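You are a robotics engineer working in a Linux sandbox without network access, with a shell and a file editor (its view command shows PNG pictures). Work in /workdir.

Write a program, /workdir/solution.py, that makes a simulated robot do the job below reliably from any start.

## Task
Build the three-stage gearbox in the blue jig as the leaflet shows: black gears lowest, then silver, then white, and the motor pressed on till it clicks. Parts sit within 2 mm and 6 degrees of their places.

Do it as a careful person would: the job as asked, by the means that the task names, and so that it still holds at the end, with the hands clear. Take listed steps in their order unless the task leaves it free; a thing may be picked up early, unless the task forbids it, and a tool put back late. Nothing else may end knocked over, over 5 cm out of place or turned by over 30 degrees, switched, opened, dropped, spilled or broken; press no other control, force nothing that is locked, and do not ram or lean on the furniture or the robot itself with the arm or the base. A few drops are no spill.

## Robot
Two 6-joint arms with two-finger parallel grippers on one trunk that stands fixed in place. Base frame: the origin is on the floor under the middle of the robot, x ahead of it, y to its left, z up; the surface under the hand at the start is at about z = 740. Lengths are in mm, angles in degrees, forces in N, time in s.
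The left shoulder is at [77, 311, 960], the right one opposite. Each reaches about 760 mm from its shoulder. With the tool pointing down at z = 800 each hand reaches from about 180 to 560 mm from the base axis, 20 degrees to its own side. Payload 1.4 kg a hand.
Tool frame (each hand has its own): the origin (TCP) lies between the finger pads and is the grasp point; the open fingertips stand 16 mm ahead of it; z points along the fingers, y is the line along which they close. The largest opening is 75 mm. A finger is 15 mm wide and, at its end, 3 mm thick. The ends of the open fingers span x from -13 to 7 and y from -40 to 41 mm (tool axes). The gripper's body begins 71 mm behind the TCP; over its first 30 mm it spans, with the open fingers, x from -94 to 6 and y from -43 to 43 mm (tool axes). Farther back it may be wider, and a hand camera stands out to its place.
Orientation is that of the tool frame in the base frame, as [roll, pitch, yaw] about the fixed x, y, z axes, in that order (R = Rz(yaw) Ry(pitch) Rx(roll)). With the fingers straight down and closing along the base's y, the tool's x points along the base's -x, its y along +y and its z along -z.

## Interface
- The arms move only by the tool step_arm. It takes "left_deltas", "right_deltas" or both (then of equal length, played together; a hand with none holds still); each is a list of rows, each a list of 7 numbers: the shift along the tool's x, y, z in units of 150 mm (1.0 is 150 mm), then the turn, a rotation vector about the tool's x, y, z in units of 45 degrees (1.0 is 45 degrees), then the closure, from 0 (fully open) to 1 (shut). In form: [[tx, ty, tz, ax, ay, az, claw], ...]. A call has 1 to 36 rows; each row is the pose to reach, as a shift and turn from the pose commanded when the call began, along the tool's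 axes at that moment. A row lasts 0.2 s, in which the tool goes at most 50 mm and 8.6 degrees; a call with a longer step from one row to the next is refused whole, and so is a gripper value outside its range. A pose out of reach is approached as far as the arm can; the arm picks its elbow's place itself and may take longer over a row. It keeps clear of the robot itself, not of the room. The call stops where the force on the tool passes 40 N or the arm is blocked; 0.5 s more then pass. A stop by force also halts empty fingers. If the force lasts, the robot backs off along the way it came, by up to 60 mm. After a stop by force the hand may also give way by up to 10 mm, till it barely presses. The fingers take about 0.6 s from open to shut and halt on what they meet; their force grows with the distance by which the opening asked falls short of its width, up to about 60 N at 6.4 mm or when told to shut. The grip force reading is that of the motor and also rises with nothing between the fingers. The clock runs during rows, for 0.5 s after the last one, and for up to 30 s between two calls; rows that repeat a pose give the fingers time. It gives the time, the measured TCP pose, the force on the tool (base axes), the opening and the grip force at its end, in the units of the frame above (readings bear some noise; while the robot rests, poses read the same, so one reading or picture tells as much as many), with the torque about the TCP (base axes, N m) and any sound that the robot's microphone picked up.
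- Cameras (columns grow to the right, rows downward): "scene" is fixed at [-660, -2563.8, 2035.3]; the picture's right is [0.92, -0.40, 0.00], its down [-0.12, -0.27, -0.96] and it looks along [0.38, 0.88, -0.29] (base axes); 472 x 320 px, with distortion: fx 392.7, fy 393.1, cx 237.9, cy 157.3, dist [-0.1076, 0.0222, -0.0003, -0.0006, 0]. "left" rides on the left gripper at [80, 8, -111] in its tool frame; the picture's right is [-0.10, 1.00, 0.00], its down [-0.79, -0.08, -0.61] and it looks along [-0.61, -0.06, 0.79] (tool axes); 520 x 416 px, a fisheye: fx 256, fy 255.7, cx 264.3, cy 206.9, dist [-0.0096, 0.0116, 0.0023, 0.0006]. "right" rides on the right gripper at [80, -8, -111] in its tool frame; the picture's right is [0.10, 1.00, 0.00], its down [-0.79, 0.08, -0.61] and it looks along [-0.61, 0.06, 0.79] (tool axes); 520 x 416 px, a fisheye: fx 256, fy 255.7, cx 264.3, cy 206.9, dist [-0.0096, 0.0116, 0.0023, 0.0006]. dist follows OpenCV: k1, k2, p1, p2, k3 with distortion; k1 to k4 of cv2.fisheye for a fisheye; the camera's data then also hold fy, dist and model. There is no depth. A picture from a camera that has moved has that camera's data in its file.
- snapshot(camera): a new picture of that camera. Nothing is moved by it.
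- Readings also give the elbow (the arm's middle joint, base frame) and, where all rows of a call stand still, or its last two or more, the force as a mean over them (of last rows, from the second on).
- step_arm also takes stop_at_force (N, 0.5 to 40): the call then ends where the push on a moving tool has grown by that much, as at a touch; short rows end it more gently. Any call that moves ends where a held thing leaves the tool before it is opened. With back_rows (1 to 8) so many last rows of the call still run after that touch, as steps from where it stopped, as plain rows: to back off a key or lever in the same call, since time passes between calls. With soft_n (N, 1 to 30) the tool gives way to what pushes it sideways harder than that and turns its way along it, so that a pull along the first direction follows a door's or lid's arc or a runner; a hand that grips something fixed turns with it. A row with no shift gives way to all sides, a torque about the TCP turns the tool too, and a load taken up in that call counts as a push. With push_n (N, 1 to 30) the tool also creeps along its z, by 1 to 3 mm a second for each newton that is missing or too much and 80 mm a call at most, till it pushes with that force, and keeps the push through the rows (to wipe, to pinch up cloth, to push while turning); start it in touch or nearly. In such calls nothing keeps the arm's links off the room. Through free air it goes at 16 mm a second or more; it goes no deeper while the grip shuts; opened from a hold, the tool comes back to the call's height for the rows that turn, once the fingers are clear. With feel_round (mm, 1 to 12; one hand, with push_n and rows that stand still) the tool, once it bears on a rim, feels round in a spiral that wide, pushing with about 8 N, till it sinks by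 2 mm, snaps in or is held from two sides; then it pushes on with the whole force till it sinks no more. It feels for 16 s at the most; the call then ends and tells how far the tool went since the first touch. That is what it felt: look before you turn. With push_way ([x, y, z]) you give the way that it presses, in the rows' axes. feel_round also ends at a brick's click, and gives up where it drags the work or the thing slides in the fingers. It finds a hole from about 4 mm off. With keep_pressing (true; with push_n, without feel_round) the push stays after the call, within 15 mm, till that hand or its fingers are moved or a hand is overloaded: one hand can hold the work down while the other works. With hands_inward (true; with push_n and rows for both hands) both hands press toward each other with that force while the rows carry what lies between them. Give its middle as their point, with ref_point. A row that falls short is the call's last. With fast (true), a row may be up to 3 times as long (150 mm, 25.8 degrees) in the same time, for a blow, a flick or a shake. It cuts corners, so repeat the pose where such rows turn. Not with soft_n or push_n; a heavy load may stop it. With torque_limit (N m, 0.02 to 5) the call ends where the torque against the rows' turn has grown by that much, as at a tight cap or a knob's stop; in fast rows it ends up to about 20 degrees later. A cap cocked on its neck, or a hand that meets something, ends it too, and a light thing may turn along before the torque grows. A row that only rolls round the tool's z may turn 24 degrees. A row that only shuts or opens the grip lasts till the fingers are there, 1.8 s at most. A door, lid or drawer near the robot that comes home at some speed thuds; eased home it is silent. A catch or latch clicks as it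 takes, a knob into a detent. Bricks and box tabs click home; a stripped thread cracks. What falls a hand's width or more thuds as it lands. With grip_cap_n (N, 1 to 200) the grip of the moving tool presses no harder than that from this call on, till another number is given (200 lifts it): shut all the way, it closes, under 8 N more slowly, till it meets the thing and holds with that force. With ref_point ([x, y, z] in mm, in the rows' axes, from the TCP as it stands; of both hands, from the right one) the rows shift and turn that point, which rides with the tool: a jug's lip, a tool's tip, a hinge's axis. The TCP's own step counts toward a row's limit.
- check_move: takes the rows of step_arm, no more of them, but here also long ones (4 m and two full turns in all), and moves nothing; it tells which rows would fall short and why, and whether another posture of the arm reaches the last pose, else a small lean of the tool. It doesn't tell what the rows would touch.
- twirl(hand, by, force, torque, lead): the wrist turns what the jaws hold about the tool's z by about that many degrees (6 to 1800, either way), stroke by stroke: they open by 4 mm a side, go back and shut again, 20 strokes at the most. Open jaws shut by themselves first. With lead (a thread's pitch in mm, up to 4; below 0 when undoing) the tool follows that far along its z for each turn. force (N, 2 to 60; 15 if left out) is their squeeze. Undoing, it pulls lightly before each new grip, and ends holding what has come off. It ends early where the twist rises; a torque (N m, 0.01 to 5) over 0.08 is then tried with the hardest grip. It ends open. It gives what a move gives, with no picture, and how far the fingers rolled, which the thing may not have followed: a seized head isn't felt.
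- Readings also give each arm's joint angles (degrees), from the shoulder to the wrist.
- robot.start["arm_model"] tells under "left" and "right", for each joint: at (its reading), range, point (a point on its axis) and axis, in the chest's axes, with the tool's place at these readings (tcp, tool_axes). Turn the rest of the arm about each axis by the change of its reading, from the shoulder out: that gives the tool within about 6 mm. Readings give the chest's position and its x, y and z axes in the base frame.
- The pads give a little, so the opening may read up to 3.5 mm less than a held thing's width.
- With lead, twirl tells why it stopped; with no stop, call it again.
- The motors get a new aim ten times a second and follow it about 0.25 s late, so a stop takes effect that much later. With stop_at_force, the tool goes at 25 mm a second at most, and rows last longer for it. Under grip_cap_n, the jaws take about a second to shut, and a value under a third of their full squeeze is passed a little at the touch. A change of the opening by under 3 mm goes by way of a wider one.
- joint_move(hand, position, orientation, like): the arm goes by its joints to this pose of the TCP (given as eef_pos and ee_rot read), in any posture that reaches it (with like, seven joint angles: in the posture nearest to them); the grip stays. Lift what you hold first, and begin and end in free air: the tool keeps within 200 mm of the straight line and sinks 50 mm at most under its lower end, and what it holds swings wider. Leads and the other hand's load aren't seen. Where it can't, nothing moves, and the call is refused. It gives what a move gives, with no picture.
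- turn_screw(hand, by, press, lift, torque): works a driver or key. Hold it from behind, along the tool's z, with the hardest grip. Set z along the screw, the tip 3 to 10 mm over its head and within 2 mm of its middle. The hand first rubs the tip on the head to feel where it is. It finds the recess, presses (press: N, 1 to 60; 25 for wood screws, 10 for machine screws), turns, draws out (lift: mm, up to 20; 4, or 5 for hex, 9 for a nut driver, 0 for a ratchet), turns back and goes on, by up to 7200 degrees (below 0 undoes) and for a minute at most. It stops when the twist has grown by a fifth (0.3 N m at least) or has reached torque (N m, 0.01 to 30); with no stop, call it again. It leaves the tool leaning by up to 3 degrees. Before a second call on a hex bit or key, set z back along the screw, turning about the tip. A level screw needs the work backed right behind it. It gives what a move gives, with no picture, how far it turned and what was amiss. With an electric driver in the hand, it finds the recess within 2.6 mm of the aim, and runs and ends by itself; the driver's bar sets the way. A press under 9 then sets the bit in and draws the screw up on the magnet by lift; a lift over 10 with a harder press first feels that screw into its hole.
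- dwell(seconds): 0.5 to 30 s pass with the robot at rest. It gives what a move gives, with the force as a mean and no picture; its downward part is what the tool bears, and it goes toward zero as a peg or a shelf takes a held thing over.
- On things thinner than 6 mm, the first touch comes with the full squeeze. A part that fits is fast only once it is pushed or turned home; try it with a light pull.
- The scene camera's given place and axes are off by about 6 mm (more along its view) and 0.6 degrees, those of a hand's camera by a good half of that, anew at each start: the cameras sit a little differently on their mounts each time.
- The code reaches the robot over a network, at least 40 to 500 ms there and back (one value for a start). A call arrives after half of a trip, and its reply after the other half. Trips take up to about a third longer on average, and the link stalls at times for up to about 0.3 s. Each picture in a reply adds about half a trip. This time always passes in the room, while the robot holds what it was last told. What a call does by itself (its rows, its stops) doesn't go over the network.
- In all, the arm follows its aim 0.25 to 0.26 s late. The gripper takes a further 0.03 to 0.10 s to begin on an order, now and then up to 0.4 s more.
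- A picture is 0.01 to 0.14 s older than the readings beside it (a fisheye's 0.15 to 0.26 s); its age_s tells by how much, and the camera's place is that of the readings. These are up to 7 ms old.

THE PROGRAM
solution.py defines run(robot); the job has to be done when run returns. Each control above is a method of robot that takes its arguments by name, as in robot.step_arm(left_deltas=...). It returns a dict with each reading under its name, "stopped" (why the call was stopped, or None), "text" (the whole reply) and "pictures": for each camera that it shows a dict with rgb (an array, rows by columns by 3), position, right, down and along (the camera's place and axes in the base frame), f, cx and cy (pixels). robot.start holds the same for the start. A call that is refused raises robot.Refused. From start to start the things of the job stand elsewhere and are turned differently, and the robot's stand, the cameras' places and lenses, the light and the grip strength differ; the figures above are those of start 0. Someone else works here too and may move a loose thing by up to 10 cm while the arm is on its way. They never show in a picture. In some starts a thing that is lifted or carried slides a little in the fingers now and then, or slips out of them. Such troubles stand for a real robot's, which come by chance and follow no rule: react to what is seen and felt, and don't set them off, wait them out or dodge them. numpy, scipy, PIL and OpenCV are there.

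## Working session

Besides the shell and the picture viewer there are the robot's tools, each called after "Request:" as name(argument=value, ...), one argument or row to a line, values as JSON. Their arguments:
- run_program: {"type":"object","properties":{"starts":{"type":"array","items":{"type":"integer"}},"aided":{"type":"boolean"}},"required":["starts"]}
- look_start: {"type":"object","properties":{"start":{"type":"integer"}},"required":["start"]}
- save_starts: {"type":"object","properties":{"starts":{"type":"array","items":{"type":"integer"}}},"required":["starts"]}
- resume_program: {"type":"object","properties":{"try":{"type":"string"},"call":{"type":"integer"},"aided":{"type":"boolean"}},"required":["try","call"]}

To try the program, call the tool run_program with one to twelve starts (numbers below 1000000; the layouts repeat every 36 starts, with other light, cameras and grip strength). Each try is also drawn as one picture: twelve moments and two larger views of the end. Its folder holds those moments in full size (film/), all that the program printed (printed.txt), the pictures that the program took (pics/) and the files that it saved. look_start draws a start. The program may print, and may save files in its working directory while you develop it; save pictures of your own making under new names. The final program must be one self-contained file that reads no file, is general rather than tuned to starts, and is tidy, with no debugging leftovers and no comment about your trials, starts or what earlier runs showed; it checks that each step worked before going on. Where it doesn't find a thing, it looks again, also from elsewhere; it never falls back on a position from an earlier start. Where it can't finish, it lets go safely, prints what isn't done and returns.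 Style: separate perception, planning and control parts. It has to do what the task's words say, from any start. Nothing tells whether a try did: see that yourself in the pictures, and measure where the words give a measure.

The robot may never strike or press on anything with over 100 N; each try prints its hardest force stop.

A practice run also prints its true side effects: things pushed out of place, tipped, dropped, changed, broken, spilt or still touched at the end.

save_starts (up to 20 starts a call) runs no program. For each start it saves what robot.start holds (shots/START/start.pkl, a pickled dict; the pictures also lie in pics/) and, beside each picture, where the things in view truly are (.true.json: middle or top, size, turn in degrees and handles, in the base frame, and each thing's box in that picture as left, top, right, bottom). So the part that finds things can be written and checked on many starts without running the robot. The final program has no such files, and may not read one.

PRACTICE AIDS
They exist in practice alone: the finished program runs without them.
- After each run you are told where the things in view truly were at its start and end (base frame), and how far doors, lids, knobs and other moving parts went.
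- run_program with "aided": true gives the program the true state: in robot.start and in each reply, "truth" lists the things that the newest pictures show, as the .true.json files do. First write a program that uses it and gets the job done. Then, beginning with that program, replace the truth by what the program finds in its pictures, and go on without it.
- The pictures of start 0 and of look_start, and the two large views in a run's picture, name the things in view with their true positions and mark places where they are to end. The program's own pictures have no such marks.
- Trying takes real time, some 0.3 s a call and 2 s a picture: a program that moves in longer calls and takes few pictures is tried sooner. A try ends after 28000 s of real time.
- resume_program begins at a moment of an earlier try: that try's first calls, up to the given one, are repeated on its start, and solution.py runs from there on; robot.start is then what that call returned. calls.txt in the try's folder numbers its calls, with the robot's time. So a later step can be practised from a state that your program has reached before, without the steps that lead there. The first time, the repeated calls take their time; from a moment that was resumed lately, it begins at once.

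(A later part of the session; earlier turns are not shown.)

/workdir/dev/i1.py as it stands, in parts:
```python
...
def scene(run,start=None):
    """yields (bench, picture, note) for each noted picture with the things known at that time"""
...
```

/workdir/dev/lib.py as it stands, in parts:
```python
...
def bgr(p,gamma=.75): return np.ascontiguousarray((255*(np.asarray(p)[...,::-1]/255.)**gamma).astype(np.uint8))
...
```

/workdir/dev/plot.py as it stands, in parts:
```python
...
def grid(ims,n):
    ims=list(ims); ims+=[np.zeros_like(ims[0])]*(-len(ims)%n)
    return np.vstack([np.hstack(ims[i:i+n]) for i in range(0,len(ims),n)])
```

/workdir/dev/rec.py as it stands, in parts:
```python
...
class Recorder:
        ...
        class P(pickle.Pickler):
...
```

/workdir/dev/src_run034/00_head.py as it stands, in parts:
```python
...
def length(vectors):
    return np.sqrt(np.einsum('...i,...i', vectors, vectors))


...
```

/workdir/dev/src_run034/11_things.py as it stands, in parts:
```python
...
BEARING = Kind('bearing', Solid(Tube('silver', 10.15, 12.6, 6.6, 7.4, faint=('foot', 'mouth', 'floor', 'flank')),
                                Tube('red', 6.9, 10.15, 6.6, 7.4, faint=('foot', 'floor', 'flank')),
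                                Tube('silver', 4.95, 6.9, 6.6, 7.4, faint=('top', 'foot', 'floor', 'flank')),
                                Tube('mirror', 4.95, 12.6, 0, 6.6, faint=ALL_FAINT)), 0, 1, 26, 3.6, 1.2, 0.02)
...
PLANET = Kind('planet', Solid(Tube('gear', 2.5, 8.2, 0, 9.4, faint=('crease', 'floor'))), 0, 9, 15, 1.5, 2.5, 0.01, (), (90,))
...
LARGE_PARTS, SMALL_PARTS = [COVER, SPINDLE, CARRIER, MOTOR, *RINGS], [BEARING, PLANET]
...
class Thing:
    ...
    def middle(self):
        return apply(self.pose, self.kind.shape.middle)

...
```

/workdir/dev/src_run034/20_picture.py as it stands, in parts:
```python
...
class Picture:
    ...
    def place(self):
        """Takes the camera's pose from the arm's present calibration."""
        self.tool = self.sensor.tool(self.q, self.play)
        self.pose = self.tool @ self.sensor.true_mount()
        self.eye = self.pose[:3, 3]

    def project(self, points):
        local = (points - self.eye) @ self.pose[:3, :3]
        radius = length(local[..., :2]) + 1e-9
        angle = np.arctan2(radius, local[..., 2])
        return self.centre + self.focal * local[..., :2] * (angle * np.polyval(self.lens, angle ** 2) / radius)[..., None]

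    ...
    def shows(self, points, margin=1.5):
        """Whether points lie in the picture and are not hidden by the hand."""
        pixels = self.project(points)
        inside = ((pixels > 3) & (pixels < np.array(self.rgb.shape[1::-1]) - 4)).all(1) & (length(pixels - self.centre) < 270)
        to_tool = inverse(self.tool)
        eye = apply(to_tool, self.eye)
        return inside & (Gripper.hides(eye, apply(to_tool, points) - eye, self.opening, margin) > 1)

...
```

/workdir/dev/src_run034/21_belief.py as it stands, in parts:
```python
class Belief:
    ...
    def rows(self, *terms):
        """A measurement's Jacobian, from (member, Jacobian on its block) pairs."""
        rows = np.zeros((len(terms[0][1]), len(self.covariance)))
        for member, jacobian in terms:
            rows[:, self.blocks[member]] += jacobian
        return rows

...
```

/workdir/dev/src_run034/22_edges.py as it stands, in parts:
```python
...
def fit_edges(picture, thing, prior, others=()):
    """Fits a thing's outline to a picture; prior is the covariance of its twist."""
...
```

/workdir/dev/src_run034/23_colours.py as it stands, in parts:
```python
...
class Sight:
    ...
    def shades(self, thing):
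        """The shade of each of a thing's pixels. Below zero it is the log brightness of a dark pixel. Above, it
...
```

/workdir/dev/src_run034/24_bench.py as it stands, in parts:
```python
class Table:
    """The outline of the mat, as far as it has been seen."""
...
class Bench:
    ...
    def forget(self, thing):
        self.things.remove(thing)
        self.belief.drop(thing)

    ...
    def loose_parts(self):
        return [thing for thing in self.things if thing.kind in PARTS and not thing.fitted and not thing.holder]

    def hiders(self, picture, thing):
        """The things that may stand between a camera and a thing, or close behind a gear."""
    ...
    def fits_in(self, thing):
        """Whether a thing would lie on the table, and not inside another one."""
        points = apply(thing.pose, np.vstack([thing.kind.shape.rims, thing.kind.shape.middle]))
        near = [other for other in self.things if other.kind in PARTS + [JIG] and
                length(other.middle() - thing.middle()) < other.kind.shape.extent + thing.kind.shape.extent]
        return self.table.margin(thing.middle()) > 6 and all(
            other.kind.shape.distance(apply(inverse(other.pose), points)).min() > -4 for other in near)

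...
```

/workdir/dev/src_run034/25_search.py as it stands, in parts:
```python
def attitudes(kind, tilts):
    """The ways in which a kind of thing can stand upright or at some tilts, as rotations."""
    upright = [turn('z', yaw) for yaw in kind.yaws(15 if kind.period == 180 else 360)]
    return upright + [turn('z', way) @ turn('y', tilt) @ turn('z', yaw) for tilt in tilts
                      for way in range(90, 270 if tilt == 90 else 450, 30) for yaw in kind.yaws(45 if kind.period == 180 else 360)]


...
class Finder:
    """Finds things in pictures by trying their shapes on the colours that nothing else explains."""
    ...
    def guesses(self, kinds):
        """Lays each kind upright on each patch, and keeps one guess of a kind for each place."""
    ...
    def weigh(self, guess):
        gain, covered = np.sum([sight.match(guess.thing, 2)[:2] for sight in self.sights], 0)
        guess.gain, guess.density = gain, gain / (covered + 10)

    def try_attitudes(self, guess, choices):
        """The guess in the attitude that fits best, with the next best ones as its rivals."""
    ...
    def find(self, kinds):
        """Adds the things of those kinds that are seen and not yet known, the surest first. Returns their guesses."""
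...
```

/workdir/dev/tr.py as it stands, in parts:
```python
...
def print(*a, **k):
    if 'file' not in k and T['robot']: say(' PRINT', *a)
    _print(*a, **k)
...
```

```bash
cd /workdir/dev && cat i11.py i1.py j2.py; cat ../src/23_colours.py
```

```text
"""replay the first survey with the final calibration; compare with truth"""
from i1 import *
cv2.setNumThreads(1)
KN = {'gear cover': COVER, 'ball bearing': BEARING, 'output spindle': SPINDLE, 'planet carrier': CARRIER, 'geared motor': MOTOR, **{k.name + ' gear': k for k in RINGS}, **{c + ' planet gear': PLANET for c in PLANET_SHADES}}
def go(run):
    S=[]; ps=[]; tr={}
    for n,make in scene(run):
        S.append((n,make))
        if n['tag']=='inspect': break
    last={n['arm']:n['values'] for n,_ in S}
    for n,make in S[:12]:
        b,p=make(); p.sensor.values[:]=last[n['arm']]; p.place(); ps.append(p)
        for u in p.truth or []:
            if u['name'] in KN: tr[(u['name'],tuple(u['centre']))]=u
    b,_=S[-1][1]()
    for t in b.loose_parts(): b.forget(t)
    b.table=Table(); G=Finder(b,ps).find_parts(); K=[g.thing for g in G]; out=[]
    for u in tr.values():
        c=[t for t in K if t.kind is KN[u['name']]]; t=min(c,key=lambda t:length(t.middle()-u['centre']),default=None)
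        d=length((t.middle()-u['centre'])[:2]) if t else 999
        if d>14: out.append('%s %s t%.0f: d%.0f'%(u['name'],u['centre'],u['tilt'],d))
    print(run,len(tr),len(K),out,'least margin %.0f'%min(b.table.margin(t.middle()) for t in K),flush=True)
if __name__=='__main__':
    from multiprocessing import Pool
    with Pool(2) as P: P.map(go,sys.argv[1:],1)
from lib import *
import copy
def scene(run,start=None):
    """yields (bench, picture, note) for each noted picture with the things known at that time"""
    st,log,notes=load(run,start); st0=load_start(start) if start else st
    for n in notes:
        if not isinstance(n,dict) or 'known' not in n: continue
        def make(n=n):
            b=Bench(); a=Arm(FakeStart(st0),n['arm'],b.belief); s=a.sensor; s.values=n['values'].copy(); b.belief.reset(s,np.diag((Sensor.SPREAD*.03)**2))
            p=mkpic(log[n['call']][2]['pictures'][n['arm']],s,n['play'],n['opening']); s.q,s.play=p.q,p.play; p.truth=log[n['call']][2].get('truth'); p.call=n['call']
            b.table.widen([[200,-700],[900,-700],[900,700],[200,700]])
            for k,T,held,fitted in n['known']:
                t=b.add(Thing(KINDS[k],inverse(s.present_tool())@T if held else T,s if held else None,fitted=fitted),[.3]*6 if fitted or KINDS[k] not in PARTS else Bench.UPRIGHT)
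            return b,p
        yield n,make
if __name__=='__main__':
    ims=[]
    for run in sys.argv[1:]:
        for n,make in scene(run):
            if n['tag']!='inspect' or not n['things']: continue
            b,p=make(); kind=KINDS[n['things'][0][0]]; f=Finder(b,[p]); at=n['things'][0][1][:3,3]
            found=sorted(f.find([kind]),key=lambda t:length(t.middle()-at))
            if not found: print(run,p.call,'none'); continue
            t=found[0]; g=f.adopted[t]; s=''
            keep=t.place
            for r,pl in [(r,r.thing.place) for r in g.rivals][:0]:
                t.place=pl; b.belief.reset(t,np.diag((Bench.UPRIGHT if r.upright else Bench.TILTED)**2)); fit=b.fit(p,t); s+=' [%.0f/%.0f %.0f>%.0f d%.2f s%.2f n%d]'%(tilt_of(r.thing.place),heading(r.thing.place[:3,0]),r.gain,heading(fit.pose[:3,0]),r.density,fit.support,fit.count)
            f.sharpen(t); u=min([u for u in p.truth if KN.get(u['name']) is kind],key=lambda u:length(t.middle()-u['centre']))
            print(run,p.call,kind.name,'true yaw %.0f tilt %.0f'%(u['yaw'],u['tilt']),'-> %.0f %.0f'%(heading(t.pose[:3,0]),tilt_of(t.pose)),s)
            ims.append(draw(p,[t],3 if kind.shape.radius<20 else 1.875,50 if kind.shape.radius<20 else 80,text=f'{run} {p.call}'))
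    cv2.imwrite('/workdir/view/a.png',grid(ims,5))
"""j2.py RUN calls: crops with the known things near the hand drawn"""
from i1 import *
run=sys.argv[1]; calls=list(map(int,sys.argv[2].split(','))); ims=[]
for n,make in scene(run):
    if n['call']+1 in calls:
        b,p=make(); tip=apply(p.tool,[0,0,30]); ts=sorted(b.things,key=lambda t:t.kind.shape.distance(apply(inverse(t.pose),tip[None]))[0])[:3]
        ims.append(draw(p,ts,float(os.environ.get('S',2)),int(os.environ.get('H',90)),text=str(n['call']+1),c=p.project(tip)))
cv2.imwrite('/workdir/view/a.png',grid(ims,4))


# Each material's log brightness, greenness and blueness, and their spreads, balanced on the mat.
COLOURS = {
    'mat': ((-.25, .58, -.23), (.3, .1, .05)),
    'blue': ((.15, .36, .57), (.4, .07, .1)),
    'grey': ((.3, .04, .07), (.25, .06, .05)),
    'cream': ((.87, -.03, -.08), (.13, .04, .03)),
    'paper': ((.75, 0, -.04), (.3, .05, .04)),
    'white': ((.72, 0, -.06), (.3, .06, .04)),
    'silver': ((.22, .04, .01), (.3, .07, .04)),
    'steel': ((-.03, .03, .01), (.36, .07, .04)),
    'glare': ((.8, 0, 0), (.6, .08, .055)),
    'mirror': ((-.3, .25, -.1), (.5, .22, .1)),
    'dark': ((-.7, .04, .01), (.3, .07, .05)),
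    'black': ((-1.25, .13, .01), (.4, .13, .08)),
    'black on blue': ((-1.2, .22, .3), (.35, .1, .15)),
    'olive': ((-.52, .06, -.1), (.38, .08, .08)),
    'red': ((-.1, -.45, -.02), (.3, .3, .05)),
}
LOOKS = {'gear': ('black', 'black on blue', 'dark', 'grey', 'silver', 'white'), 'steel': ('steel', 'glare'), 'silver': ('silver', 'glare')}
MAT_COLOUR = (.47, 1, .79)
FLOORS = ('mat', 'cream', 'blue', 'grey')
PLANET_SHADES = {'black': (-9, -0.2), 'silver': (-0.2, 0.88), 'white': (0.7, 9)}


class Sight:
    """A picture as colours: how well each material fits each pixel, and how well the things
    that are already known explain it."""
    FARTHEST, MOST_GAIN = 520, 3.0

    def __init__(self, picture):
        picture.place()
        self.picture, self.size = picture, picture.rgb.shape[:2]
        pixels = np.mgrid[:self.size[1], :self.size[0]].T.astype(np.float32)
        self.rays = np.float16(picture.rays(pixels))
        self.ground = picture.at_height(pixels[1::3, 1::3], TABLE)
        away = length(self.ground - picture.eye)
        seen = picture.shows(self.ground.reshape(-1, 3), 3).reshape(away.shape)
        red, green, blue = cv2.split(np.float32(picture.rgb[1::3, 1::3]))
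        self.mat = seen & (away < min(650, 2.5 * (picture.eye[2] - TABLE))) & (green > 1.4 * red) & (green > 1.1 * blue)
        if self.mat.sum() > 300:
            picture.sensor.mat_colour = np.median(picture.rgb[1::3, 1::3][self.mat], 0)
        red, green, blue = cv2.split(picture.rgb * np.float32(MAT_COLOUR / picture.sensor.mat_colour))
        level = (red + green + blue) / 3
        colours = np.log(level + .08), (green - red) / (level + .12), (blue - green) / (level + .12)
        fits = {material: self.fit(colours, material) for material in COLOURS}
        fits.update({material: np.max([fits[look] for look in looks], 0) for material, looks in LOOKS.items()})
        self.explained = np.maximum(fits['mat'], np.max(list(fits.values()), 0) - self.MOST_GAIN)
        self.fits = {material: np.float16(fit) for material, fit in fits.items()}
        self.levels, self.blueness = np.float16(colours[0]), np.float16(colours[2])
        self.open = self.enlarged(seen & (away < self.FARTHEST), self.size)

    @staticmethod
    def enlarged(mask, size):
        return cv2.resize(np.uint8(mask), size[::-1], interpolation=cv2.INTER_NEAREST) > 0

    @staticmethod
    def fit(colours, material):
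        """The log likelihood of each pixel's colour, with heavy tails."""
        usual, spread = np.float32(COLOURS[material])
        distance = sum(((colour - mean) / sigma) ** 2 for colour, mean, sigma in zip(colours, usual, spread))
        return -3.5 * np.log1p(distance / 4) - np.log(spread).sum()

    def mat_points(self):
        """Points on the table where large stretches of mat are seen."""
        solid = cv2.erode(np.uint8(self.mat), np.ones((2, 2)))
        _, labels, stats, _ = cv2.connectedComponentsWithStats(solid)
        return self.ground[self.mat & (solid > 0) & (stats[labels, cv2.CC_STAT_AREA] > 300)][:, :2]

    def keep_within(self, table):
        """Leaves out what lies beyond the table."""
        self.open &= self.enlarged(table.margin(self.ground) > 3, self.size)

    def render(self, thing, margin=0):
        """The window of the picture round a thing, and a mask in it for each of its materials."""
        shape = thing.kind.shape
        pixels = self.picture.project(apply(thing.pose, shape.rims))
        low, high = (np.clip(end, 0, self.size[::-1]).astype(int) for end in (pixels.min(0) - margin, pixels.max(0) + margin + 2))
        window = slice(low[1], high[1]), slice(low[0], high[0])
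        step = int(np.sqrt(np.prod(high - low) / 6000)) + 1
        rays = np.float32(self.rays[window][step // 2::step, step // 2::step])
        if not rays.size:
            return window, {}
        distance, piece = self.picture.cast(thing, rays.reshape(-1, 3))
        materials = np.array([p.material for p in shape.pieces])
        masks = {m: (np.isfinite(distance) & (materials == m)[piece]).reshape(rays.shape[:2]) for m in set(materials)}
        return window, {m: np.float32(self.enlarged(mask, (high - low)[::-1])) for m, mask in masks.items()}

    def explain(self, thing):
        """Takes a thing as known."""
        window, masks = self.render(thing, 4)
        for material, mask in masks.items():
            near = cv2.dilate(mask, np.ones((7, 7))) > 0
            if thing.kind in PARTS or thing.kind is LEAFLET:
                self.open[window] &= ~near
            self.explained[window][near] = np.maximum(self.explained[window], self.fits[material][window])[near]

    def gain(self, material, window=np.s_[:, :]):
        """How much better a material fits each pixel than what is known."""
        return np.maximum(self.fits[material][window] - self.explained[window], -self.MOST_GAIN) * self.open[window]

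    def match(self, thing, slack):
        """The best gain of a thing's shape within slack pixels of where it is, the number of
        pixels that it covers, and the pixel of its middle there. Its blurred border counts little."""
        middle = self.picture.project(thing.middle())
        if length(thing.middle() - self.picture.eye) > self.FARTHEST + 50:
            return 0.0, 0.0, middle
        window, masks = self.render(thing)
        if not masks or not self.open[window].any():
            return 0.0, 0.0, middle
        core = cv2.blur(sum(masks.values()), (3, 3), borderType=cv2.BORDER_CONSTANT) ** 4
        masks = {material: mask * core for material, mask in masks.items()}
        wider = tuple(slice(max(w.start - slack, 0), min(w.stop + slack, n)) for w, n in zip(window, self.size))
        scores = sum(cv2.matchTemplate(self.gain(m, wider), mask, cv2.TM_CCORR) for m, mask in masks.items())
        row, column = np.unravel_index(scores.argmax(), scores.shape)
        moved = (wider[1].start + column - window[1].start, wider[0].start + row - window[0].start)
        return scores.max(), (sum(masks.values()) * self.open[window]).sum(), middle + moved

    def shades(self, thing):
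        """The shade of each of a thing's pixels. Below zero it is the log brightness of a dark pixel. Above, it
        grows as the thing is yellower, overexposed, and brighter than the floor, which lies in the same light."""
        window, masks = self.render(thing, int(12 / self.picture.pixel_size(thing.middle())))
        inside = sum(masks.values(), np.zeros_like(self.open[window])) > 0
        floor = np.array([self.fits[material][window] for material in FLOORS])
        around = ~inside & (floor.max(0) > 2)
        inside &= self.open[window]
        if not inside.any():
            return []
        usual = np.array([COLOURS[material][0][0] for material in FLOORS])[floor.argmax(0)]
        light = np.median((self.levels[window] - usual)[around]) if around.any() else 0
        levels, blueness = self.levels[window][inside], np.median(self.blueness[window][inside])
        glare = np.mean(self.picture.rgb[window][inside].max(1) > 245)
        whiteness = levels - np.clip(light, -0.7, 0.2) - 6 * np.clip(blueness, -0.1, 0.04) + 0.6 * np.sqrt(glare)
        return np.where(levels < -0.25, levels, np.maximum(whiteness, 0))

    def blobs(self, materials):
        """The unexplained patches of some materials: their middles, areas and spans, in pixels."""
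        better = np.max([self.gain(material) for material in materials], 0) > 1
        solid = cv2.morphologyEx(np.uint8(better), cv2.MORPH_OPEN, np.ones((3, 3)))
        _, _, stats, middles = cv2.connectedComponentsWithStats(cv2.dilate(solid, np.ones((3, 3))))
        return zip(middles[1:], stats[1:, cv2.CC_STAT_AREA], stats[1:, 2:4].max(1))
```

View /workdir/runs/034_start163/film.png

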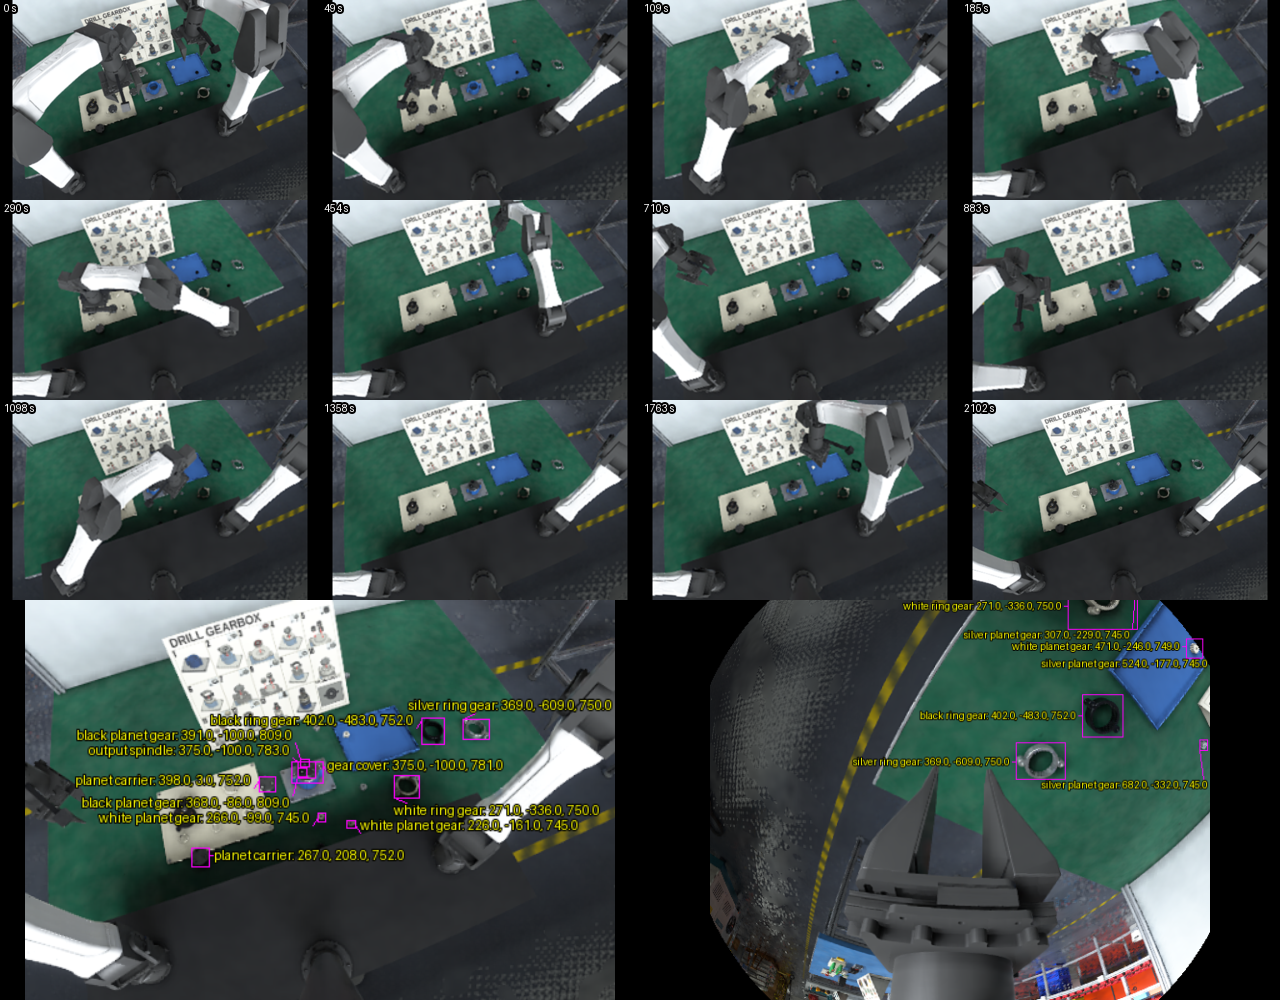

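```bash
cd /workdir/dev && cat > j3.py <<'EOF'
"""j3.py RUN x y [max]: crops of a table point in all pictures that show it"""
from i1 import *
run=sys.argv[1]; pt=np.array([float(sys.argv[2]),float(sys.argv[3]),745]); ims=[]
for n,make in scene(run):
    b,p=make()
    if length(pt-p.eye)<float(os.environ.get('D',420)) and p.shows(pt[None],8)[0]:
        c=np.clip(p.project(pt).astype(int),40,[480,376]); im=bgr(p.rgb[c[1]-40:c[1]+40,c[0]-40:c[0]+40],.55)
        im=np.ascontiguousarray(cv2.resize(im,None,fx=3,fy=3,interpolation=cv2.INTER_CUBIC)[::-1,::-1]); cv2.putText(im,'%d %s %.0f'%(n['call']+1,n['tag'][:5],length(pt-p.eye)),(3,16),0,.5,(0,255,255),1); ims.append(im)
        if len(ims)>=int((sys.argv[4:] or [24])[0]): break
cv2.imwrite('/workdir/view/a.png',grid(ims,6))
EOF
python3 j3.py 034_start163 195 -73; python3 i11.py $(cd ../runs; ls -d 034_*) | cut -c1-250
```

```text
034_start148 17 18 [] least margin 43
034_start149 18 18 [] least margin 39
034_start151 18 18 [] least margin 63
034_start153 18 18 [] least margin 37
034_start157 17 18 [] least margin 38
034_start158 18 18 [] least margin 16
034_start159 18 18 [] least margin 44
034_start161 18 18 [] least margin 32
034_start163 18 17 ['black planet gear [195.0, -73.0, 745.0] t0: d79'] least margin 65
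034_start164 17 18 [] least margin 27
034_start165 18 18 [] least margin 26
034_start167 18 18 ['silver planet gear [480.0, -672.0, 745.0] t0: d63', 'white ring gear [267.0, -436.0, 750.0] t0: d562'] least margin 57
```

View /workdir/view/a.png

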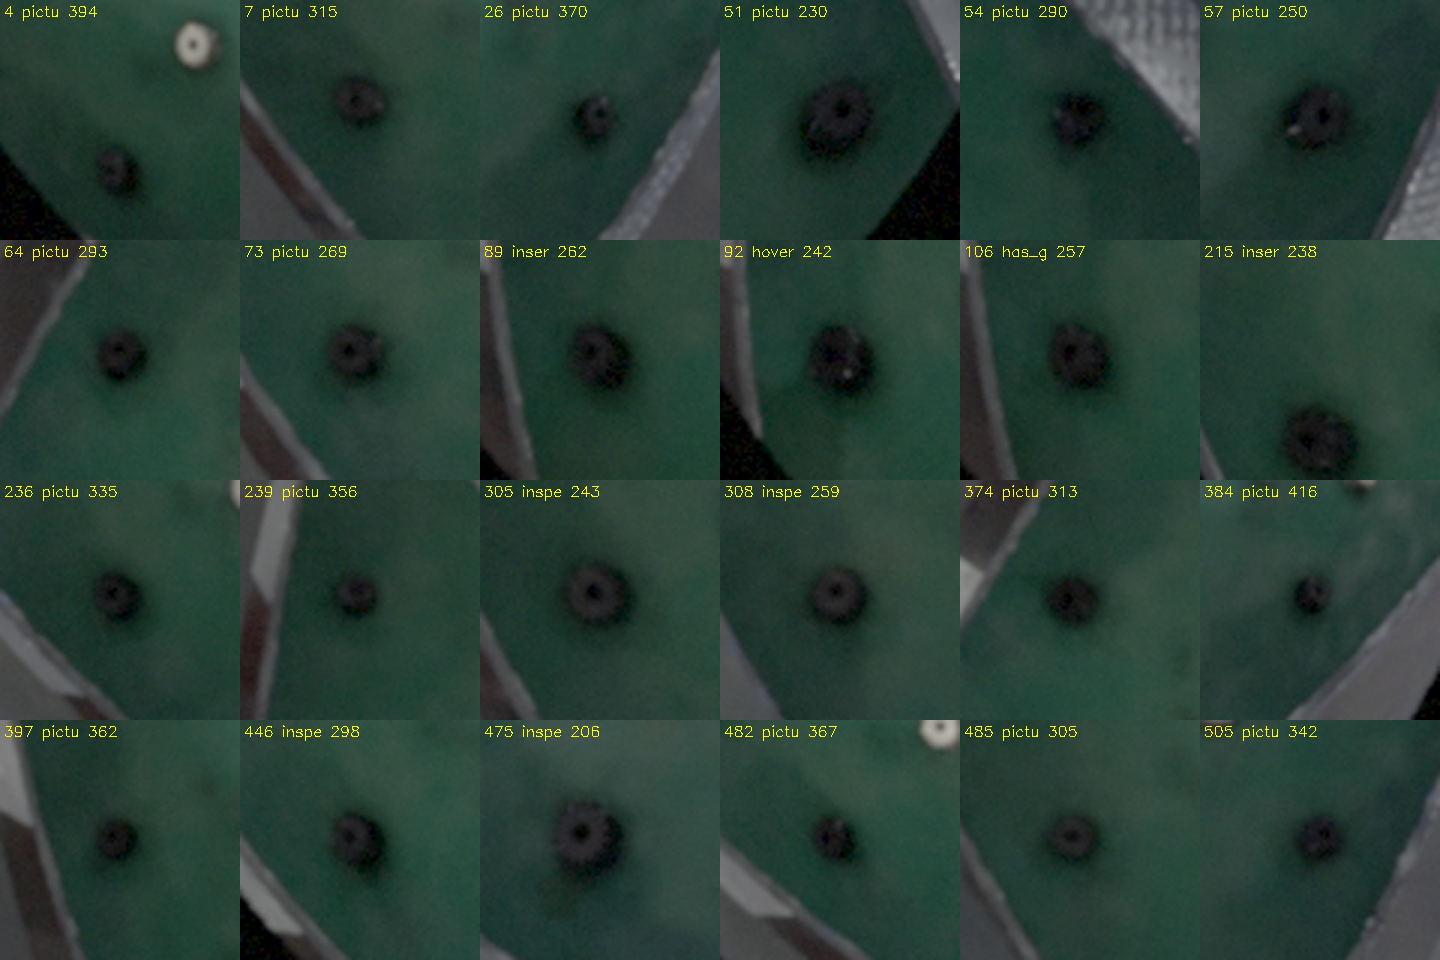

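```bash
cd /workdir/dev && cat > i12.py <<'EOF'
"""i12.py RUN...: all planet guesses of the first survey with their scores, and whether they are true"""
from i1 import *
cv2.setNumThreads(1)
def go(run):
    S=[]; ps=[]; tr={}
    for n,make in scene(run):
        S.append((n,make))
        if n['tag']=='inspect': break
    last={n['arm']:n['values'] for n,_ in S}
    for n,make in S[:12]:
        b,p=make(); p.sensor.values[:]=last[n['arm']]; p.place(); ps.append(p)
        for u in p.truth or []:
            if 'planet gear' in u['name']: tr[(u['name'],tuple(u['centre']))]=u
    b,_=S[-1][1]()
    for t in b.loose_parts(): b.forget(t)
    b.table=Table(); f=Finder(b,ps); f.find(LARGE_PARTS); f.find([BEARING]); rows=[]
    for g in f.guesses([PLANET]):
        f.weigh(g)
        if not b.fits_in(g.thing): continue
        g=f.try_attitudes(g,attitudes(PLANET,()))
        u=min(tr.values(),key=lambda u:length(g.thing.middle()-u['centre'])); d=length(g.thing.middle()-u['centre'])
        prior, others = np.diag([1.5, 1.5, 1, 1, 1, 1]) ** 2, b.hiders(g.sight.picture, g.thing)
        s=fit_edges(g.sight.picture,g.thing,prior,others).support
        shade=np.median(np.concatenate([x.shades(g.thing) for x in f.sights]+[[0]]))
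        rows.append((run,g.thing.middle().round(),g.gain,g.density,s,shade,d,u['name'][:2]))
    return rows
if __name__=='__main__':
    from multiprocessing import Pool
    with Pool(2) as P: R=sum(P.map(go,sys.argv[1:],1),[])
    pickle.dump(R,open('/tmp/i12.pkl','wb'))
    for r in R:
        if r[3]>.35 and (r[6]>14 or r[4]<.68 or r[3]<1): print(r[0][-3:],r[1],'gain %.0f dens %.2f sup %.2f shade %.2f d %.0f %s'%r[2:], 'TRUE' if r[6]<14 else '')
EOF
time python3 i12.py $(cd ../runs; ls -d 034_* 033_*)
```

```text
108 [498. 314. 751.] gain 818 dens 1.75 sup 0.38 shade 1.21 d 176 bl 
108 [500. 326. 751.] gain 787 dens 1.81 sup 0.29 shade 1.24 d 189 bl 
108 [ 332. -386.  745.] gain 98 dens 1.21 sup 0.39 shade -1.42 d 167 wh 
108 [546. 300. 751.] gain 187 dens 0.35 sup 0.32 shade 1.25 d 172 bl 
108 [460. 103. 745.] gain 886 dens 1.12 sup 0.00 shade 0.62 d 10 wh TRUE
108 [567. 300. 751.] gain 116 dens 0.61 sup 0.33 shade 1.35 d 180 bl 
111 [532. 240. 751.] gain 544 dens 3.04 sup 0.36 shade 1.15 d 263 bl 
111 [515. 185. 751.] gain 512 dens 2.26 sup 0.38 shade 1.16 d 220 bl 
111 [501. 176. 751.] gain 525 dens 1.08 sup 0.47 shade 1.33 d 219 bl 
111 [552. 179. 751.] gain 384 dens 1.02 sup 0.35 shade 1.35 d 199 bl 
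111 [455. 130. 751.] gain 377 dens 0.83 sup 0.17 shade 1.38 d 214 bl 
111 [579. 196. 751.] gain 383 dens 0.77 sup 0.62 shade 1.29 d 208 bl 
111 [550. 325. 751.] gain 268 dens 0.69 sup 0.52 shade 1.36 d 341 bl 
111 [564. 222. 751.] gain 445 dens 1.08 sup 0.40 shade 1.31 d 237 bl 
111 [504. 130. 751.] gain 213 dens 0.35 sup 0.21 shade 1.33 d 180 bl 
111 [570. 378. 751.] gain 273 dens 1.32 sup 0.28 shade 1.32 d 390 bl 
111 [490. 194. 751.] gain 377 dens 1.51 sup 0.37 shade 1.28 d 240 bl 
111 [500. 243. 751.] gain 396 dens 1.29 sup 0.40 shade 1.30 d 278 bl 
111 [430. 239. 751.] gain 210 dens 0.53 sup 0.24 shade 1.32 d 311 bl 
111 [543. 243. 751.] gain 633 dens 1.89 sup 0.37 shade 1.26 d 263 bl 
111 [592. 348. 751.] gain 179 dens 0.58 sup 0.42 shade 1.50 d 358 bl 
111 [495. 158. 751.] gain 260 dens 0.41 sup 0.14 shade 1.40 d 207 bl 
111 [488. 237. 751.] gain 259 dens 0.66 sup 0.53 shade 1.41 d 278 bl 
111 [542. 187. 751.] gain 301 dens 1.87 sup 0.36 shade 1.34 d 210 bl 
111 [554. 383. 751.] gain 256 dens 0.76 sup 0.30 shade 1.35 d 397 bl 
111 [383.  18. 745.] gain 91 dens 0.94 sup 0.48 shade -1.45 d 143 bl 
111 [548. 197. 751.] gain 140 dens 1.11 sup 0.37 shade 1.15 d 218 bl 
113 [ 449. -178.  745.] gain 1025 dens 2.04 sup 0.66 shade -1.29 d 3 bl TRUE
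113 [ 467. -593.  745.] gain 323 dens 1.81 sup 0.55 shade -1.31 d 233 bl 
113 [423. -20. 745.] gain 809 dens 0.96 sup 0.90 shade 0.35 d 9 si TRUE
113 [577. -91. 745.] gain 359 dens 1.02 sup 0.28 shade -0.86 d 120 wh 
113 [480. -23. 745.] gain 380 dens 0.50 sup 1.00 shade 0.32 d 10 wh TRUE
113 [ 346. -235.  745.] gain 257 dens 1.43 sup 0.16 shade -1.65 d 75 bl 
113 [ 346. -250.  745.] gain 185 dens 1.49 sup 0.23 shade -1.72 d 79 bl 
113 [563. -68. 754.] gain 249 dens 0.53 sup 0.42 shade 0.07 d 95 wh 
113 [ 517. -418.  745.] gain 63 dens 0.77 sup 0.49 shade -1.21 d 80 bl 
113 [704. 202. 745.] gain 63 dens 1.70 sup 0.44 shade -0.66 d 308 wh 
114 [531. 353. 751.] gain 356 dens 1.91 sup 0.30 shade 1.21 d 232 wh 
114 [488. 327. 751.] gain 250 dens 1.93 sup 0.43 shade 1.16 d 229 wh 
114 [505. 377. 751.] gain 93 dens 0.90 sup 0.45 shade 1.29 d 264 wh 
114 [510. 321. 751.] gain 158 dens 0.48 sup 0.51 shade 1.25 d 212 wh 
114 [565. 126. 751.] gain 69 dens 0.41 sup 0.38 shade 1.11 d 51 wh 
116 [455.  73. 751.] gain 690 dens 1.21 sup 0.36 shade 1.37 d 167 bl 
116 [482. 119. 751.] gain 293 dens 1.17 sup 0.49 shade 1.28 d 200 si 
116 [ 515. -158.  754.] gain 299 dens 0.55 sup 0.50 shade 0.15 d 52 wh 
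116 [442.  83. 751.] gain 401 dens 0.65 sup 0.51 shade 1.36 d 169 bl 
116 [385.  25. 751.] gain 161 dens 0.44 sup 0.46 shade 1.33 d 98 bl 
116 [467. 127. 751.] gain 271 dens 0.96 sup 0.39 shade 1.28 d 214 si 
116 [456. 125. 751.] gain 191 dens 0.86 sup 0.48 shade 1.27 d 214 bl 
116 [516. -43. 745.] gain 272 dens 0.37 sup 0.79 shade 0.12 d 51 si 
118 [327. 379. 751.] gain 373 dens 1.41 sup 0.43 shade 1.09 d 217 si 
118 [328. 271. 751.] gain 358 dens 0.89 sup 0.21 shade 1.27 d 111 si 
118 [463. -52. 754.] gain 495 dens 0.60 sup 0.42 shade 0.19 d 53 wh 
118 [519. 160. 751.] gain 259 dens 1.17 sup 0.20 shade 1.15 d 141 wh 
118 [464.  54. 754.] gain 418 dens 0.50 sup 0.48 shade 0.20 d 66 wh 
118 [476. 136. 751.] gain 461 dens 0.80 sup 0.39 shade 1.32 d 121 si 
118 [500. 167. 751.] gain 264 dens 0.51 sup 0.25 shade 1.40 d 142 si 
118 [329. 138. 751.] gain 278 dens 0.73 sup 0.58 shade 1.24 d 39 si 
118 [223. 319. 745.] gain 107 dens 1.67 sup 0.05 shade 0.00 d 205 si 
118 [331. 173. 751.] gain 172 dens 0.40 sup 0.30 shade 1.29 d 28 si 
118 [307. 257. 745.] gain 105 dens 1.96 sup 0.40 shade 0.04 d 106 si 
118 [216. 241. 745.] gain 173 dens 1.56 sup 0.26 shade -0.86 d 162 si 
118 [ 257. -204.  745.] gain 91 dens 1.10 sup 0.53 shade -1.31 d 64 bl 
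118 [382.  43. 754.] gain 248 dens 0.38 sup 0.48 shade 0.17 d 123 si 
120 [ 243. -361.  745.] gain 371 dens 2.32 sup 0.72 shade 0.88 d 152 bl 
120 [283. 167. 751.] gain 449 dens 0.94 sup 0.36 shade 1.24 d 235 si 
120 [275. 161. 745.] gain 327 dens 0.76 sup 0.20 shade -0.33 d 230 si 
120 [371. 145. 751.] gain 132 dens 0.66 sup 0.54 shade 1.30 d 211 bl 
120 [212. 149. 745.] gain 197 dens 2.59 sup 0.33 shade -1.68 d 232 si 
120 [ 240. -330.  745.] gain 167 dens 2.54 sup 0.55 shade 0.45 d 130 bl 
120 [219. 138. 745.] gain 306 dens 2.06 sup 0.39 shade -1.48 d 220 si 
120 [207. 292. 745.] gain 144 dens 1.91 sup 0.10 shade -0.77 d 371 si 
120 [234. 142. 745.] gain 142 dens 1.36 sup 0.22 shade -1.84 d 219 si 
120 [ 412. -208.  754.] gain 333 dens 0.74 sup 0.52 shade 0.33 d 43 si 
120 [413. -98. 754.] gain 300 dens 0.58 sup 0.66 shade 0.22 d 49 bl 
120 [372. 175. 751.] gain 64 dens 0.35 sup 0.56 shade 1.31 d 240 bl 
120 [280. 178. 751.] gain 454 dens 1.00 sup 0.51 shade 1.23 d 246 si 
120 [179. 248. 745.] gain 64 dens 1.13 sup 0.11 shade -0.80 d 337 si 
120 [ 174. -196.  745.] gain 59 dens 0.89 sup 0.11 shade -0.86 d 164 bl 
120 [ 418. -198.  754.] gain 238 dens 0.53 sup 0.71 shade 0.22 d 45 si 
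120 [ 174. -166.  745.] gain 52 dens 0.68 sup 0.09 shade -0.97 d 157 si 
120 [198. -85. 745.] gain 86 dens 0.90 sup 0.07 shade -1.51 d 101 si 
122 [ 515. -204.  754.] gain 485 dens 0.95 sup 0.56 shade 0.18 d 41 wh 
122 [432. -90. 745.] gain 390 dens 1.15 sup 0.60 shade -0.29 d 127 si 
122 [513. -94. 754.] gain 388 dens 0.61 sup 0.49 shade 0.19 d 50 si 
122 [431. -97. 754.] gain 239 dens 1.04 sup 0.39 shade 0.00 d 129 si 
122 [ 505. -210.  754.] gain 211 dens 0.44 sup 0.60 shade 0.19 d 45 wh 
123 [566. 193. 751.] gain 332 dens 1.77 sup 0.37 shade 1.05 d 226 wh 
123 [515. -57. 754.] gain 262 dens 0.35 sup 0.51 shade 0.13 d 83 bl 
123 [564. 141. 751.] gain 185 dens 0.97 sup 0.23 shade 1.29 d 202 wh 
123 [564. 124. 751.] gain 212 dens 0.59 sup 0.51 shade 1.06 d 188 bl 
125 [513.  -5. 754.] gain 294 dens 0.38 sup 0.56 shade 0.13 d 79 si 
125 [468. 412. 751.] gain 85 dens 0.78 sup 0.50 shade 1.27 d 300 si 
125 [456. 437. 751.] gain 96 dens 1.06 sup 0.56 shade 1.10 d 319 si 
127 [393. 251. 751.] gain 267 dens 1.54 sup 0.41 shade 1.25 d 372 wh 
127 [402. 192. 751.] gain 154 dens 1.17 sup 0.23 shade 1.27 d 321 wh 
127 [413. -45. 754.] gain 353 dens 0.43 sup 0.33 shade 0.24 d 157 wh 
127 [221. 309. 745.] gain 134 dens 2.06 sup 0.20 shade 0.55 d 383 bl 
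127 [ 410. -159.  754.] gain 306 dens 0.69 sup 0.48 shade 0.21 d 106 wh 
127 [410. 245. 751.] gain 262 dens 1.15 sup 0.19 shade 1.29 d 373 wh 
127 [282. 284. 751.] gain 90 dens 0.48 sup 0.43 shade 1.11 d 368 bl 
127 [343. 231. 751.] gain 84 dens 0.39 sup 0.49 shade 1.33 d 338 bl 
127 [ 576. -237.  745.] gain 69 dens 1.58 sup 0.33 shade 0.74 d 79 si 
127 [332. 122. 751.] gain 88 dens 0.70 sup 0.38 shade 1.31 d 231 wh 
128 [247. -80. 745.] gain 975 dens 2.89 sup 0.33 shade -1.41 d 96 wh 
128 [233. 195. 745.] gain 177 dens 0.45 sup 0.12 shade -1.01 d 216 wh 
128 [275. 144. 745.] gain 102 dens 0.46 sup 0.11 shade -1.13 d 155 wh 
128 [242. -38. 745.] gain 117 dens 0.37 sup 0.15 shade -1.08 d 74 wh 
128 [251. -49. 745.] gain 264 dens 0.94 sup 0.29 shade -0.90 d 71 wh 
128 [328. -87. 745.] gain 123 dens 0.55 sup 0.21 shade -1.41 d 82 wh 
128 [229. -85. 745.] gain 845 dens 2.67 sup 0.31 shade -1.47 d 112 wh 
128 [218. 290. 745.] gain 139 dens 1.99 sup 0.21 shade -0.60 d 310 wh 
128 [ 244. -124.  745.] gain 186 dens 0.94 sup 0.32 shade -1.42 d 117 wh 
128 [290. 134. 745.] gain 84 dens 1.23 sup 0.29 shade -1.76 d 143 wh 
128 [235. 298. 745.] gain 178 dens 1.16 sup 0.14 shade -0.99 d 314 wh 
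148 [508. 371. 751.] gain 418 dens 1.16 sup 0.39 shade 1.37 d 129 bl 
148 [ 334. -355.  745.] gain 204 dens 1.82 sup 0.23 shade -1.37 d 97 si 
148 [242.  41. 745.] gain 272 dens 1.26 sup 0.12 shade -1.66 d 127 wh 
148 [296. 187. 745.] gain 126 dens 0.79 sup 0.36 shade -0.64 d 192 bl 
148 [285. 214. 745.] gain 94 dens 0.91 sup 0.31 shade -0.99 d 210 bl 
148 [293. 206. 745.] gain 177 dens 1.48 sup 0.66 shade -0.56 d 200 bl 
148 [ 333. -342.  745.] gain 146 dens 0.95 sup 0.07 shade -1.34 d 89 si 
148 [246. 157. 745.] gain 87 dens 0.51 sup 0.14 shade -1.06 d 212 wh 
149 [558. -46. 754.] gain 245 dens 0.44 sup 0.68 shade 0.14 d 80 wh 
149 [ 478. -150.  754.] gain 271 dens 0.42 sup 0.42 shade 0.03 d 41 bl 
149 [615.  92. 751.] gain 119 dens 0.85 sup 0.46 shade 1.31 d 168 wh 
149 [602.  37. 751.] gain 131 dens 0.49 sup 0.48 shade 1.33 d 128 wh 
149 [614.  27. 751.] gain 200 dens 0.88 sup 0.45 shade 1.04 d 136 wh 
151 [580. 237. 751.] gain 506 dens 3.00 sup 0.48 shade 0.94 d 201 bl 
151 [577. 183. 751.] gain 248 dens 1.78 sup 0.32 shade 1.26 d 151 bl 
151 [567. 245. 751.] gain 523 dens 1.26 sup 0.44 shade 1.14 d 205 bl 
151 [602. 251. 751.] gain 101 dens 0.39 sup 0.34 shade 1.25 d 223 bl 
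151 [555. 188. 751.] gain 71 dens 0.55 sup 0.63 shade 1.29 d 147 bl 
153 [ 458. -566.  745.] gain 255 dens 1.70 sup 0.43 shade -1.51 d 88 si 
153 [ 315. -506.  745.] gain 245 dens 1.41 sup 0.32 shade -1.82 d 114 si 
153 [512.   8. 754.] gain 319 dens 0.41 sup 0.52 shade 0.25 d 94 wh 
153 [293. 233. 745.] gain 77 dens 1.23 sup 0.62 shade -0.41 d 399 wh 
153 [306. 137. 745.] gain 37 dens 0.41 sup 0.35 shade -0.96 d 319 wh 
153 [343. 224. 745.] gain 55 dens 0.94 sup 0.32 shade -0.63 d 363 wh 
157 [479. 293. 751.] gain 348 dens 1.27 sup 0.59 shade 1.25 d 243 wh 
157 [365. 286. 751.] gain 458 dens 1.88 sup 0.40 shade 1.21 d 281 wh 
157 [466.  -6. 754.] gain 335 dens 0.38 sup 0.26 shade 0.13 d 85 wh 
157 [471.  94. 754.] gain 233 dens 0.50 sup 0.27 shade 0.10 d 68 wh 
157 [354. 231. 751.] gain 62 dens 0.43 sup 0.42 shade 1.32 d 245 wh 
157 [219. 268. 745.] gain 95 dens 1.21 sup 0.19 shade -0.63 d 348 si 
157 [370. 254. 751.] gain 143 dens 0.94 sup 0.34 shade 1.32 d 252 wh 
157 [221. 289. 745.] gain 63 dens 0.89 sup 0.23 shade -0.53 d 366 si 
157 [218. 328. 745.] gain 56 dens 0.99 sup 0.17 shade -0.37 d 403 si 
158 [ 482. -153.  754.] gain 440 dens 0.68 sup 0.34 shade -0.50 d 102 wh 
158 [434. -89. 754.] gain 306 dens 0.98 sup 0.59 shade -0.28 d 125 si 
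158 [511. -92. 754.] gain 310 dens 0.48 sup 0.51 shade 0.18 d 52 si 
158 [ 514. -204.  754.] gain 277 dens 0.55 sup 0.43 shade 0.14 d 42 wh 
158 [ 272. -330.  745.] gain 88 dens 1.53 sup 0.58 shade -0.46 d 117 wh 
158 [ 299. -536.  745.] gain 79 dens 1.36 sup 0.30 shade -1.45 d 229 wh 
159 [564. 194. 751.] gain 277 dens 1.19 sup 0.52 shade 1.25 d 226 wh 
159 [564. 136. 751.] gain 204 dens 1.01 sup 0.42 shade 1.27 d 200 wh 
159 [555. 381. 751.] gain 52 dens 0.49 sup 0.33 shade 1.32 d 359 wh 
159 [555. 199. 751.] gain 246 dens 0.63 sup 0.53 shade 1.24 d 221 wh 
161 [464. 241. 751.] gain 332 dens 0.88 sup 0.06 shade 1.75 d 157 si 
161 [513.  -6. 754.] gain 339 dens 0.42 sup 0.39 shade 0.22 d 78 si 
161 [492. 436. 751.] gain 151 dens 1.78 sup 0.61 shade 1.19 d 332 si 
161 [515. 174. 751.] gain 329 dens 0.52 sup 0.24 shade 1.36 d 172 si 
161 [479. 405. 751.] gain 123 dens 0.70 sup 0.21 shade 1.27 d 299 si 
161 [436.  -4. 754.] gain 356 dens 0.38 sup 0.44 shade 0.10 d 34 wh 
163 [196. -74. 745.] gain 1030 dens 2.89 sup 0.27 shade -1.80 d 1 bl TRUE
163 [284. 120. 751.] gain 772 dens 1.56 sup 0.22 shade 1.24 d 212 bl 
163 [284. 130. 751.] gain 728 dens 1.52 sup 0.34 shade 1.27 d 221 bl 
163 [280. 238. 751.] gain 478 dens 1.40 sup 0.40 shade 1.23 d 322 bl 
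163 [423. -72. 754.] gain 345 dens 0.48 sup 0.25 shade -0.34 d 146 si 
163 [414. 246. 751.] gain 464 dens 1.55 sup 0.32 shade 1.05 d 376 wh 
163 [426. -77. 745.] gain 315 dens 0.48 sup 0.31 shade -0.66 d 140 si 
163 [253. 190. 745.] gain 402 dens 1.90 sup 0.27 shade -1.60 d 269 bl 
163 [425. 216. 751.] gain 235 dens 0.72 sup 0.81 shade 0.69 d 353 wh 
163 [419. -53. 754.] gain 558 dens 0.67 sup 0.52 shade 0.17 d 160 wh 
163 [238. 221. 745.] gain 163 dens 1.24 sup 0.29 shade -1.04 d 297 bl 
163 [ 258. -333.  745.] gain 244 dens 1.06 sup 0.32 shade -1.59 d 115 si 
163 [284. 260. 751.] gain 334 dens 1.16 sup 0.37 shade 1.34 d 345 bl 
163 [403. 199. 751.] gain 122 dens 1.69 sup 0.40 shade 1.04 d 328 wh 
163 [242. 199. 745.] gain 242 dens 1.73 sup 0.23 shade -1.34 d 276 bl 
163 [251. 180. 745.] gain 222 dens 0.54 sup 0.25 shade -1.40 d 259 bl 
163 [334. 125. 751.] gain 68 dens 0.42 sup 0.28 shade 1.29 d 234 wh 
163 [191. 297. 745.] gain 73 dens 1.21 sup 0.07 shade -1.02 d 371 bl 
163 [279.  84. 751.] gain 625 dens 1.08 sup 0.36 shade 1.31 d 178 bl 
163 [275. 133. 745.] gain 506 dens 1.09 sup 0.23 shade -0.54 d 220 bl 
163 [366. 251. 751.] gain 276 dens 1.60 sup 0.41 shade 1.03 d 364 wh 
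163 [ 417. -126.  754.] gain 275 dens 0.58 sup 0.28 shade 0.07 d 119 si 
164 [ 258. -251.  745.] gain 396 dens 1.62 sup 0.66 shade 0.82 d 11 wh TRUE
164 [464.  -6. 754.] gain 466 dens 0.54 sup 0.44 shade 0.25 d 38 si 
164 [ 645. -146.  745.] gain 285 dens 0.79 sup 0.83 shade -0.53 d 12 bl TRUE
164 [ 655. -255.  745.] gain 328 dens 0.82 sup 0.64 shade -0.48 d 10 bl TRUE
164 [328. 438. 745.] gain 136 dens 0.53 sup 0.60 shade 1.27 d 445 wh 
165 [397.  21. 751.] gain 217 dens 0.42 sup 0.26 shade 1.17 d 104 bl 
165 [423.  43. 751.] gain 184 dens 0.43 sup 0.41 shade 1.21 d 113 bl 
165 [516. 116. 751.] gain 221 dens 1.20 sup 0.31 shade 1.18 d 191 bl 
165 [282. 113. 745.] gain 178 dens 1.18 sup 0.20 shade -1.22 d 248 bl 
165 [223. 335. 745.] gain 105 dens 1.74 sup 0.11 shade -0.88 d 462 bl 
165 [ 229. -328.  745.] gain 84 dens 1.25 sup 0.09 shade -0.61 d 134 si 
165 [ 293. -128.  745.] gain 45 dens 0.42 sup 0.26 shade -1.45 d 174 bl 
165 [ 229. -292.  745.] gain 59 dens 0.78 sup 0.07 shade -0.79 d 143 si 
165 [515.  62. 751.] gain 80 dens 0.52 sup 0.61 shade 1.26 d 140 bl 
167 [ 265. -409.  745.] gain 753 dens 2.76 sup 0.45 shade 1.27 d 64 wh 
167 [444. 106. 751.] gain 669 dens 1.41 sup 0.07 shade 1.57 d 122 bl 
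167 [332. 215. 751.] gain 650 dens 1.65 sup 0.34 shade 1.12 d 236 bl 
167 [353. -27. 751.] gain 176 dens 0.47 sup 0.35 shade 1.51 d 54 bl 
167 [502. 235. 751.] gain 289 dens 0.48 sup 0.43 shade 1.10 d 264 bl 
167 [377. -24. 751.] gain 332 dens 0.56 sup 0.31 shade 1.63 d 30 bl 
167 [486. 126. 751.] gain 495 dens 0.93 sup 0.21 shade 1.64 d 159 bl 
167 [451.  96. 751.] gain 677 dens 1.08 sup 0.12 shade 1.59 d 116 bl 
167 [465. -97. 754.] gain 375 dens 0.54 sup 0.50 shade 0.15 d 107 bl 
167 [519. 229. 751.] gain 258 dens 0.46 sup 0.52 shade 1.11 d 265 bl 
167 [336. 235. 751.] gain 270 dens 0.73 sup 0.36 shade 1.12 d 254 bl 
167 [220. 280. 745.] gain 100 dens 1.40 sup 0.11 shade -0.64 d 343 bl 
167 [434. -31. 751.] gain 609 dens 0.71 sup 0.26 shade 1.34 d 37 bl 
167 [510. -30. 751.] gain 655 dens 0.92 sup 0.44 shade 1.23 d 108 bl 
167 [516. -21. 751.] gain 727 dens 1.04 sup 0.49 shade 1.37 d 112 bl 
167 [339. -17. 751.] gain 168 dens 0.48 sup 0.39 shade 1.59 d 65 bl 
167 [507. -18. 751.] gain 778 dens 1.05 sup 0.68 shade 1.60 d 103 bl 
167 [512.   7. 751.] gain 728 dens 0.98 sup 0.15 shade 1.61 d 110 bl 
167 [ 289. -146.  745.] gain 28 dens 0.39 sup 0.31 shade -0.80 d 90 wh 
real	1m27.871s
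user	2m46.486s
sys	0m1.765s
```

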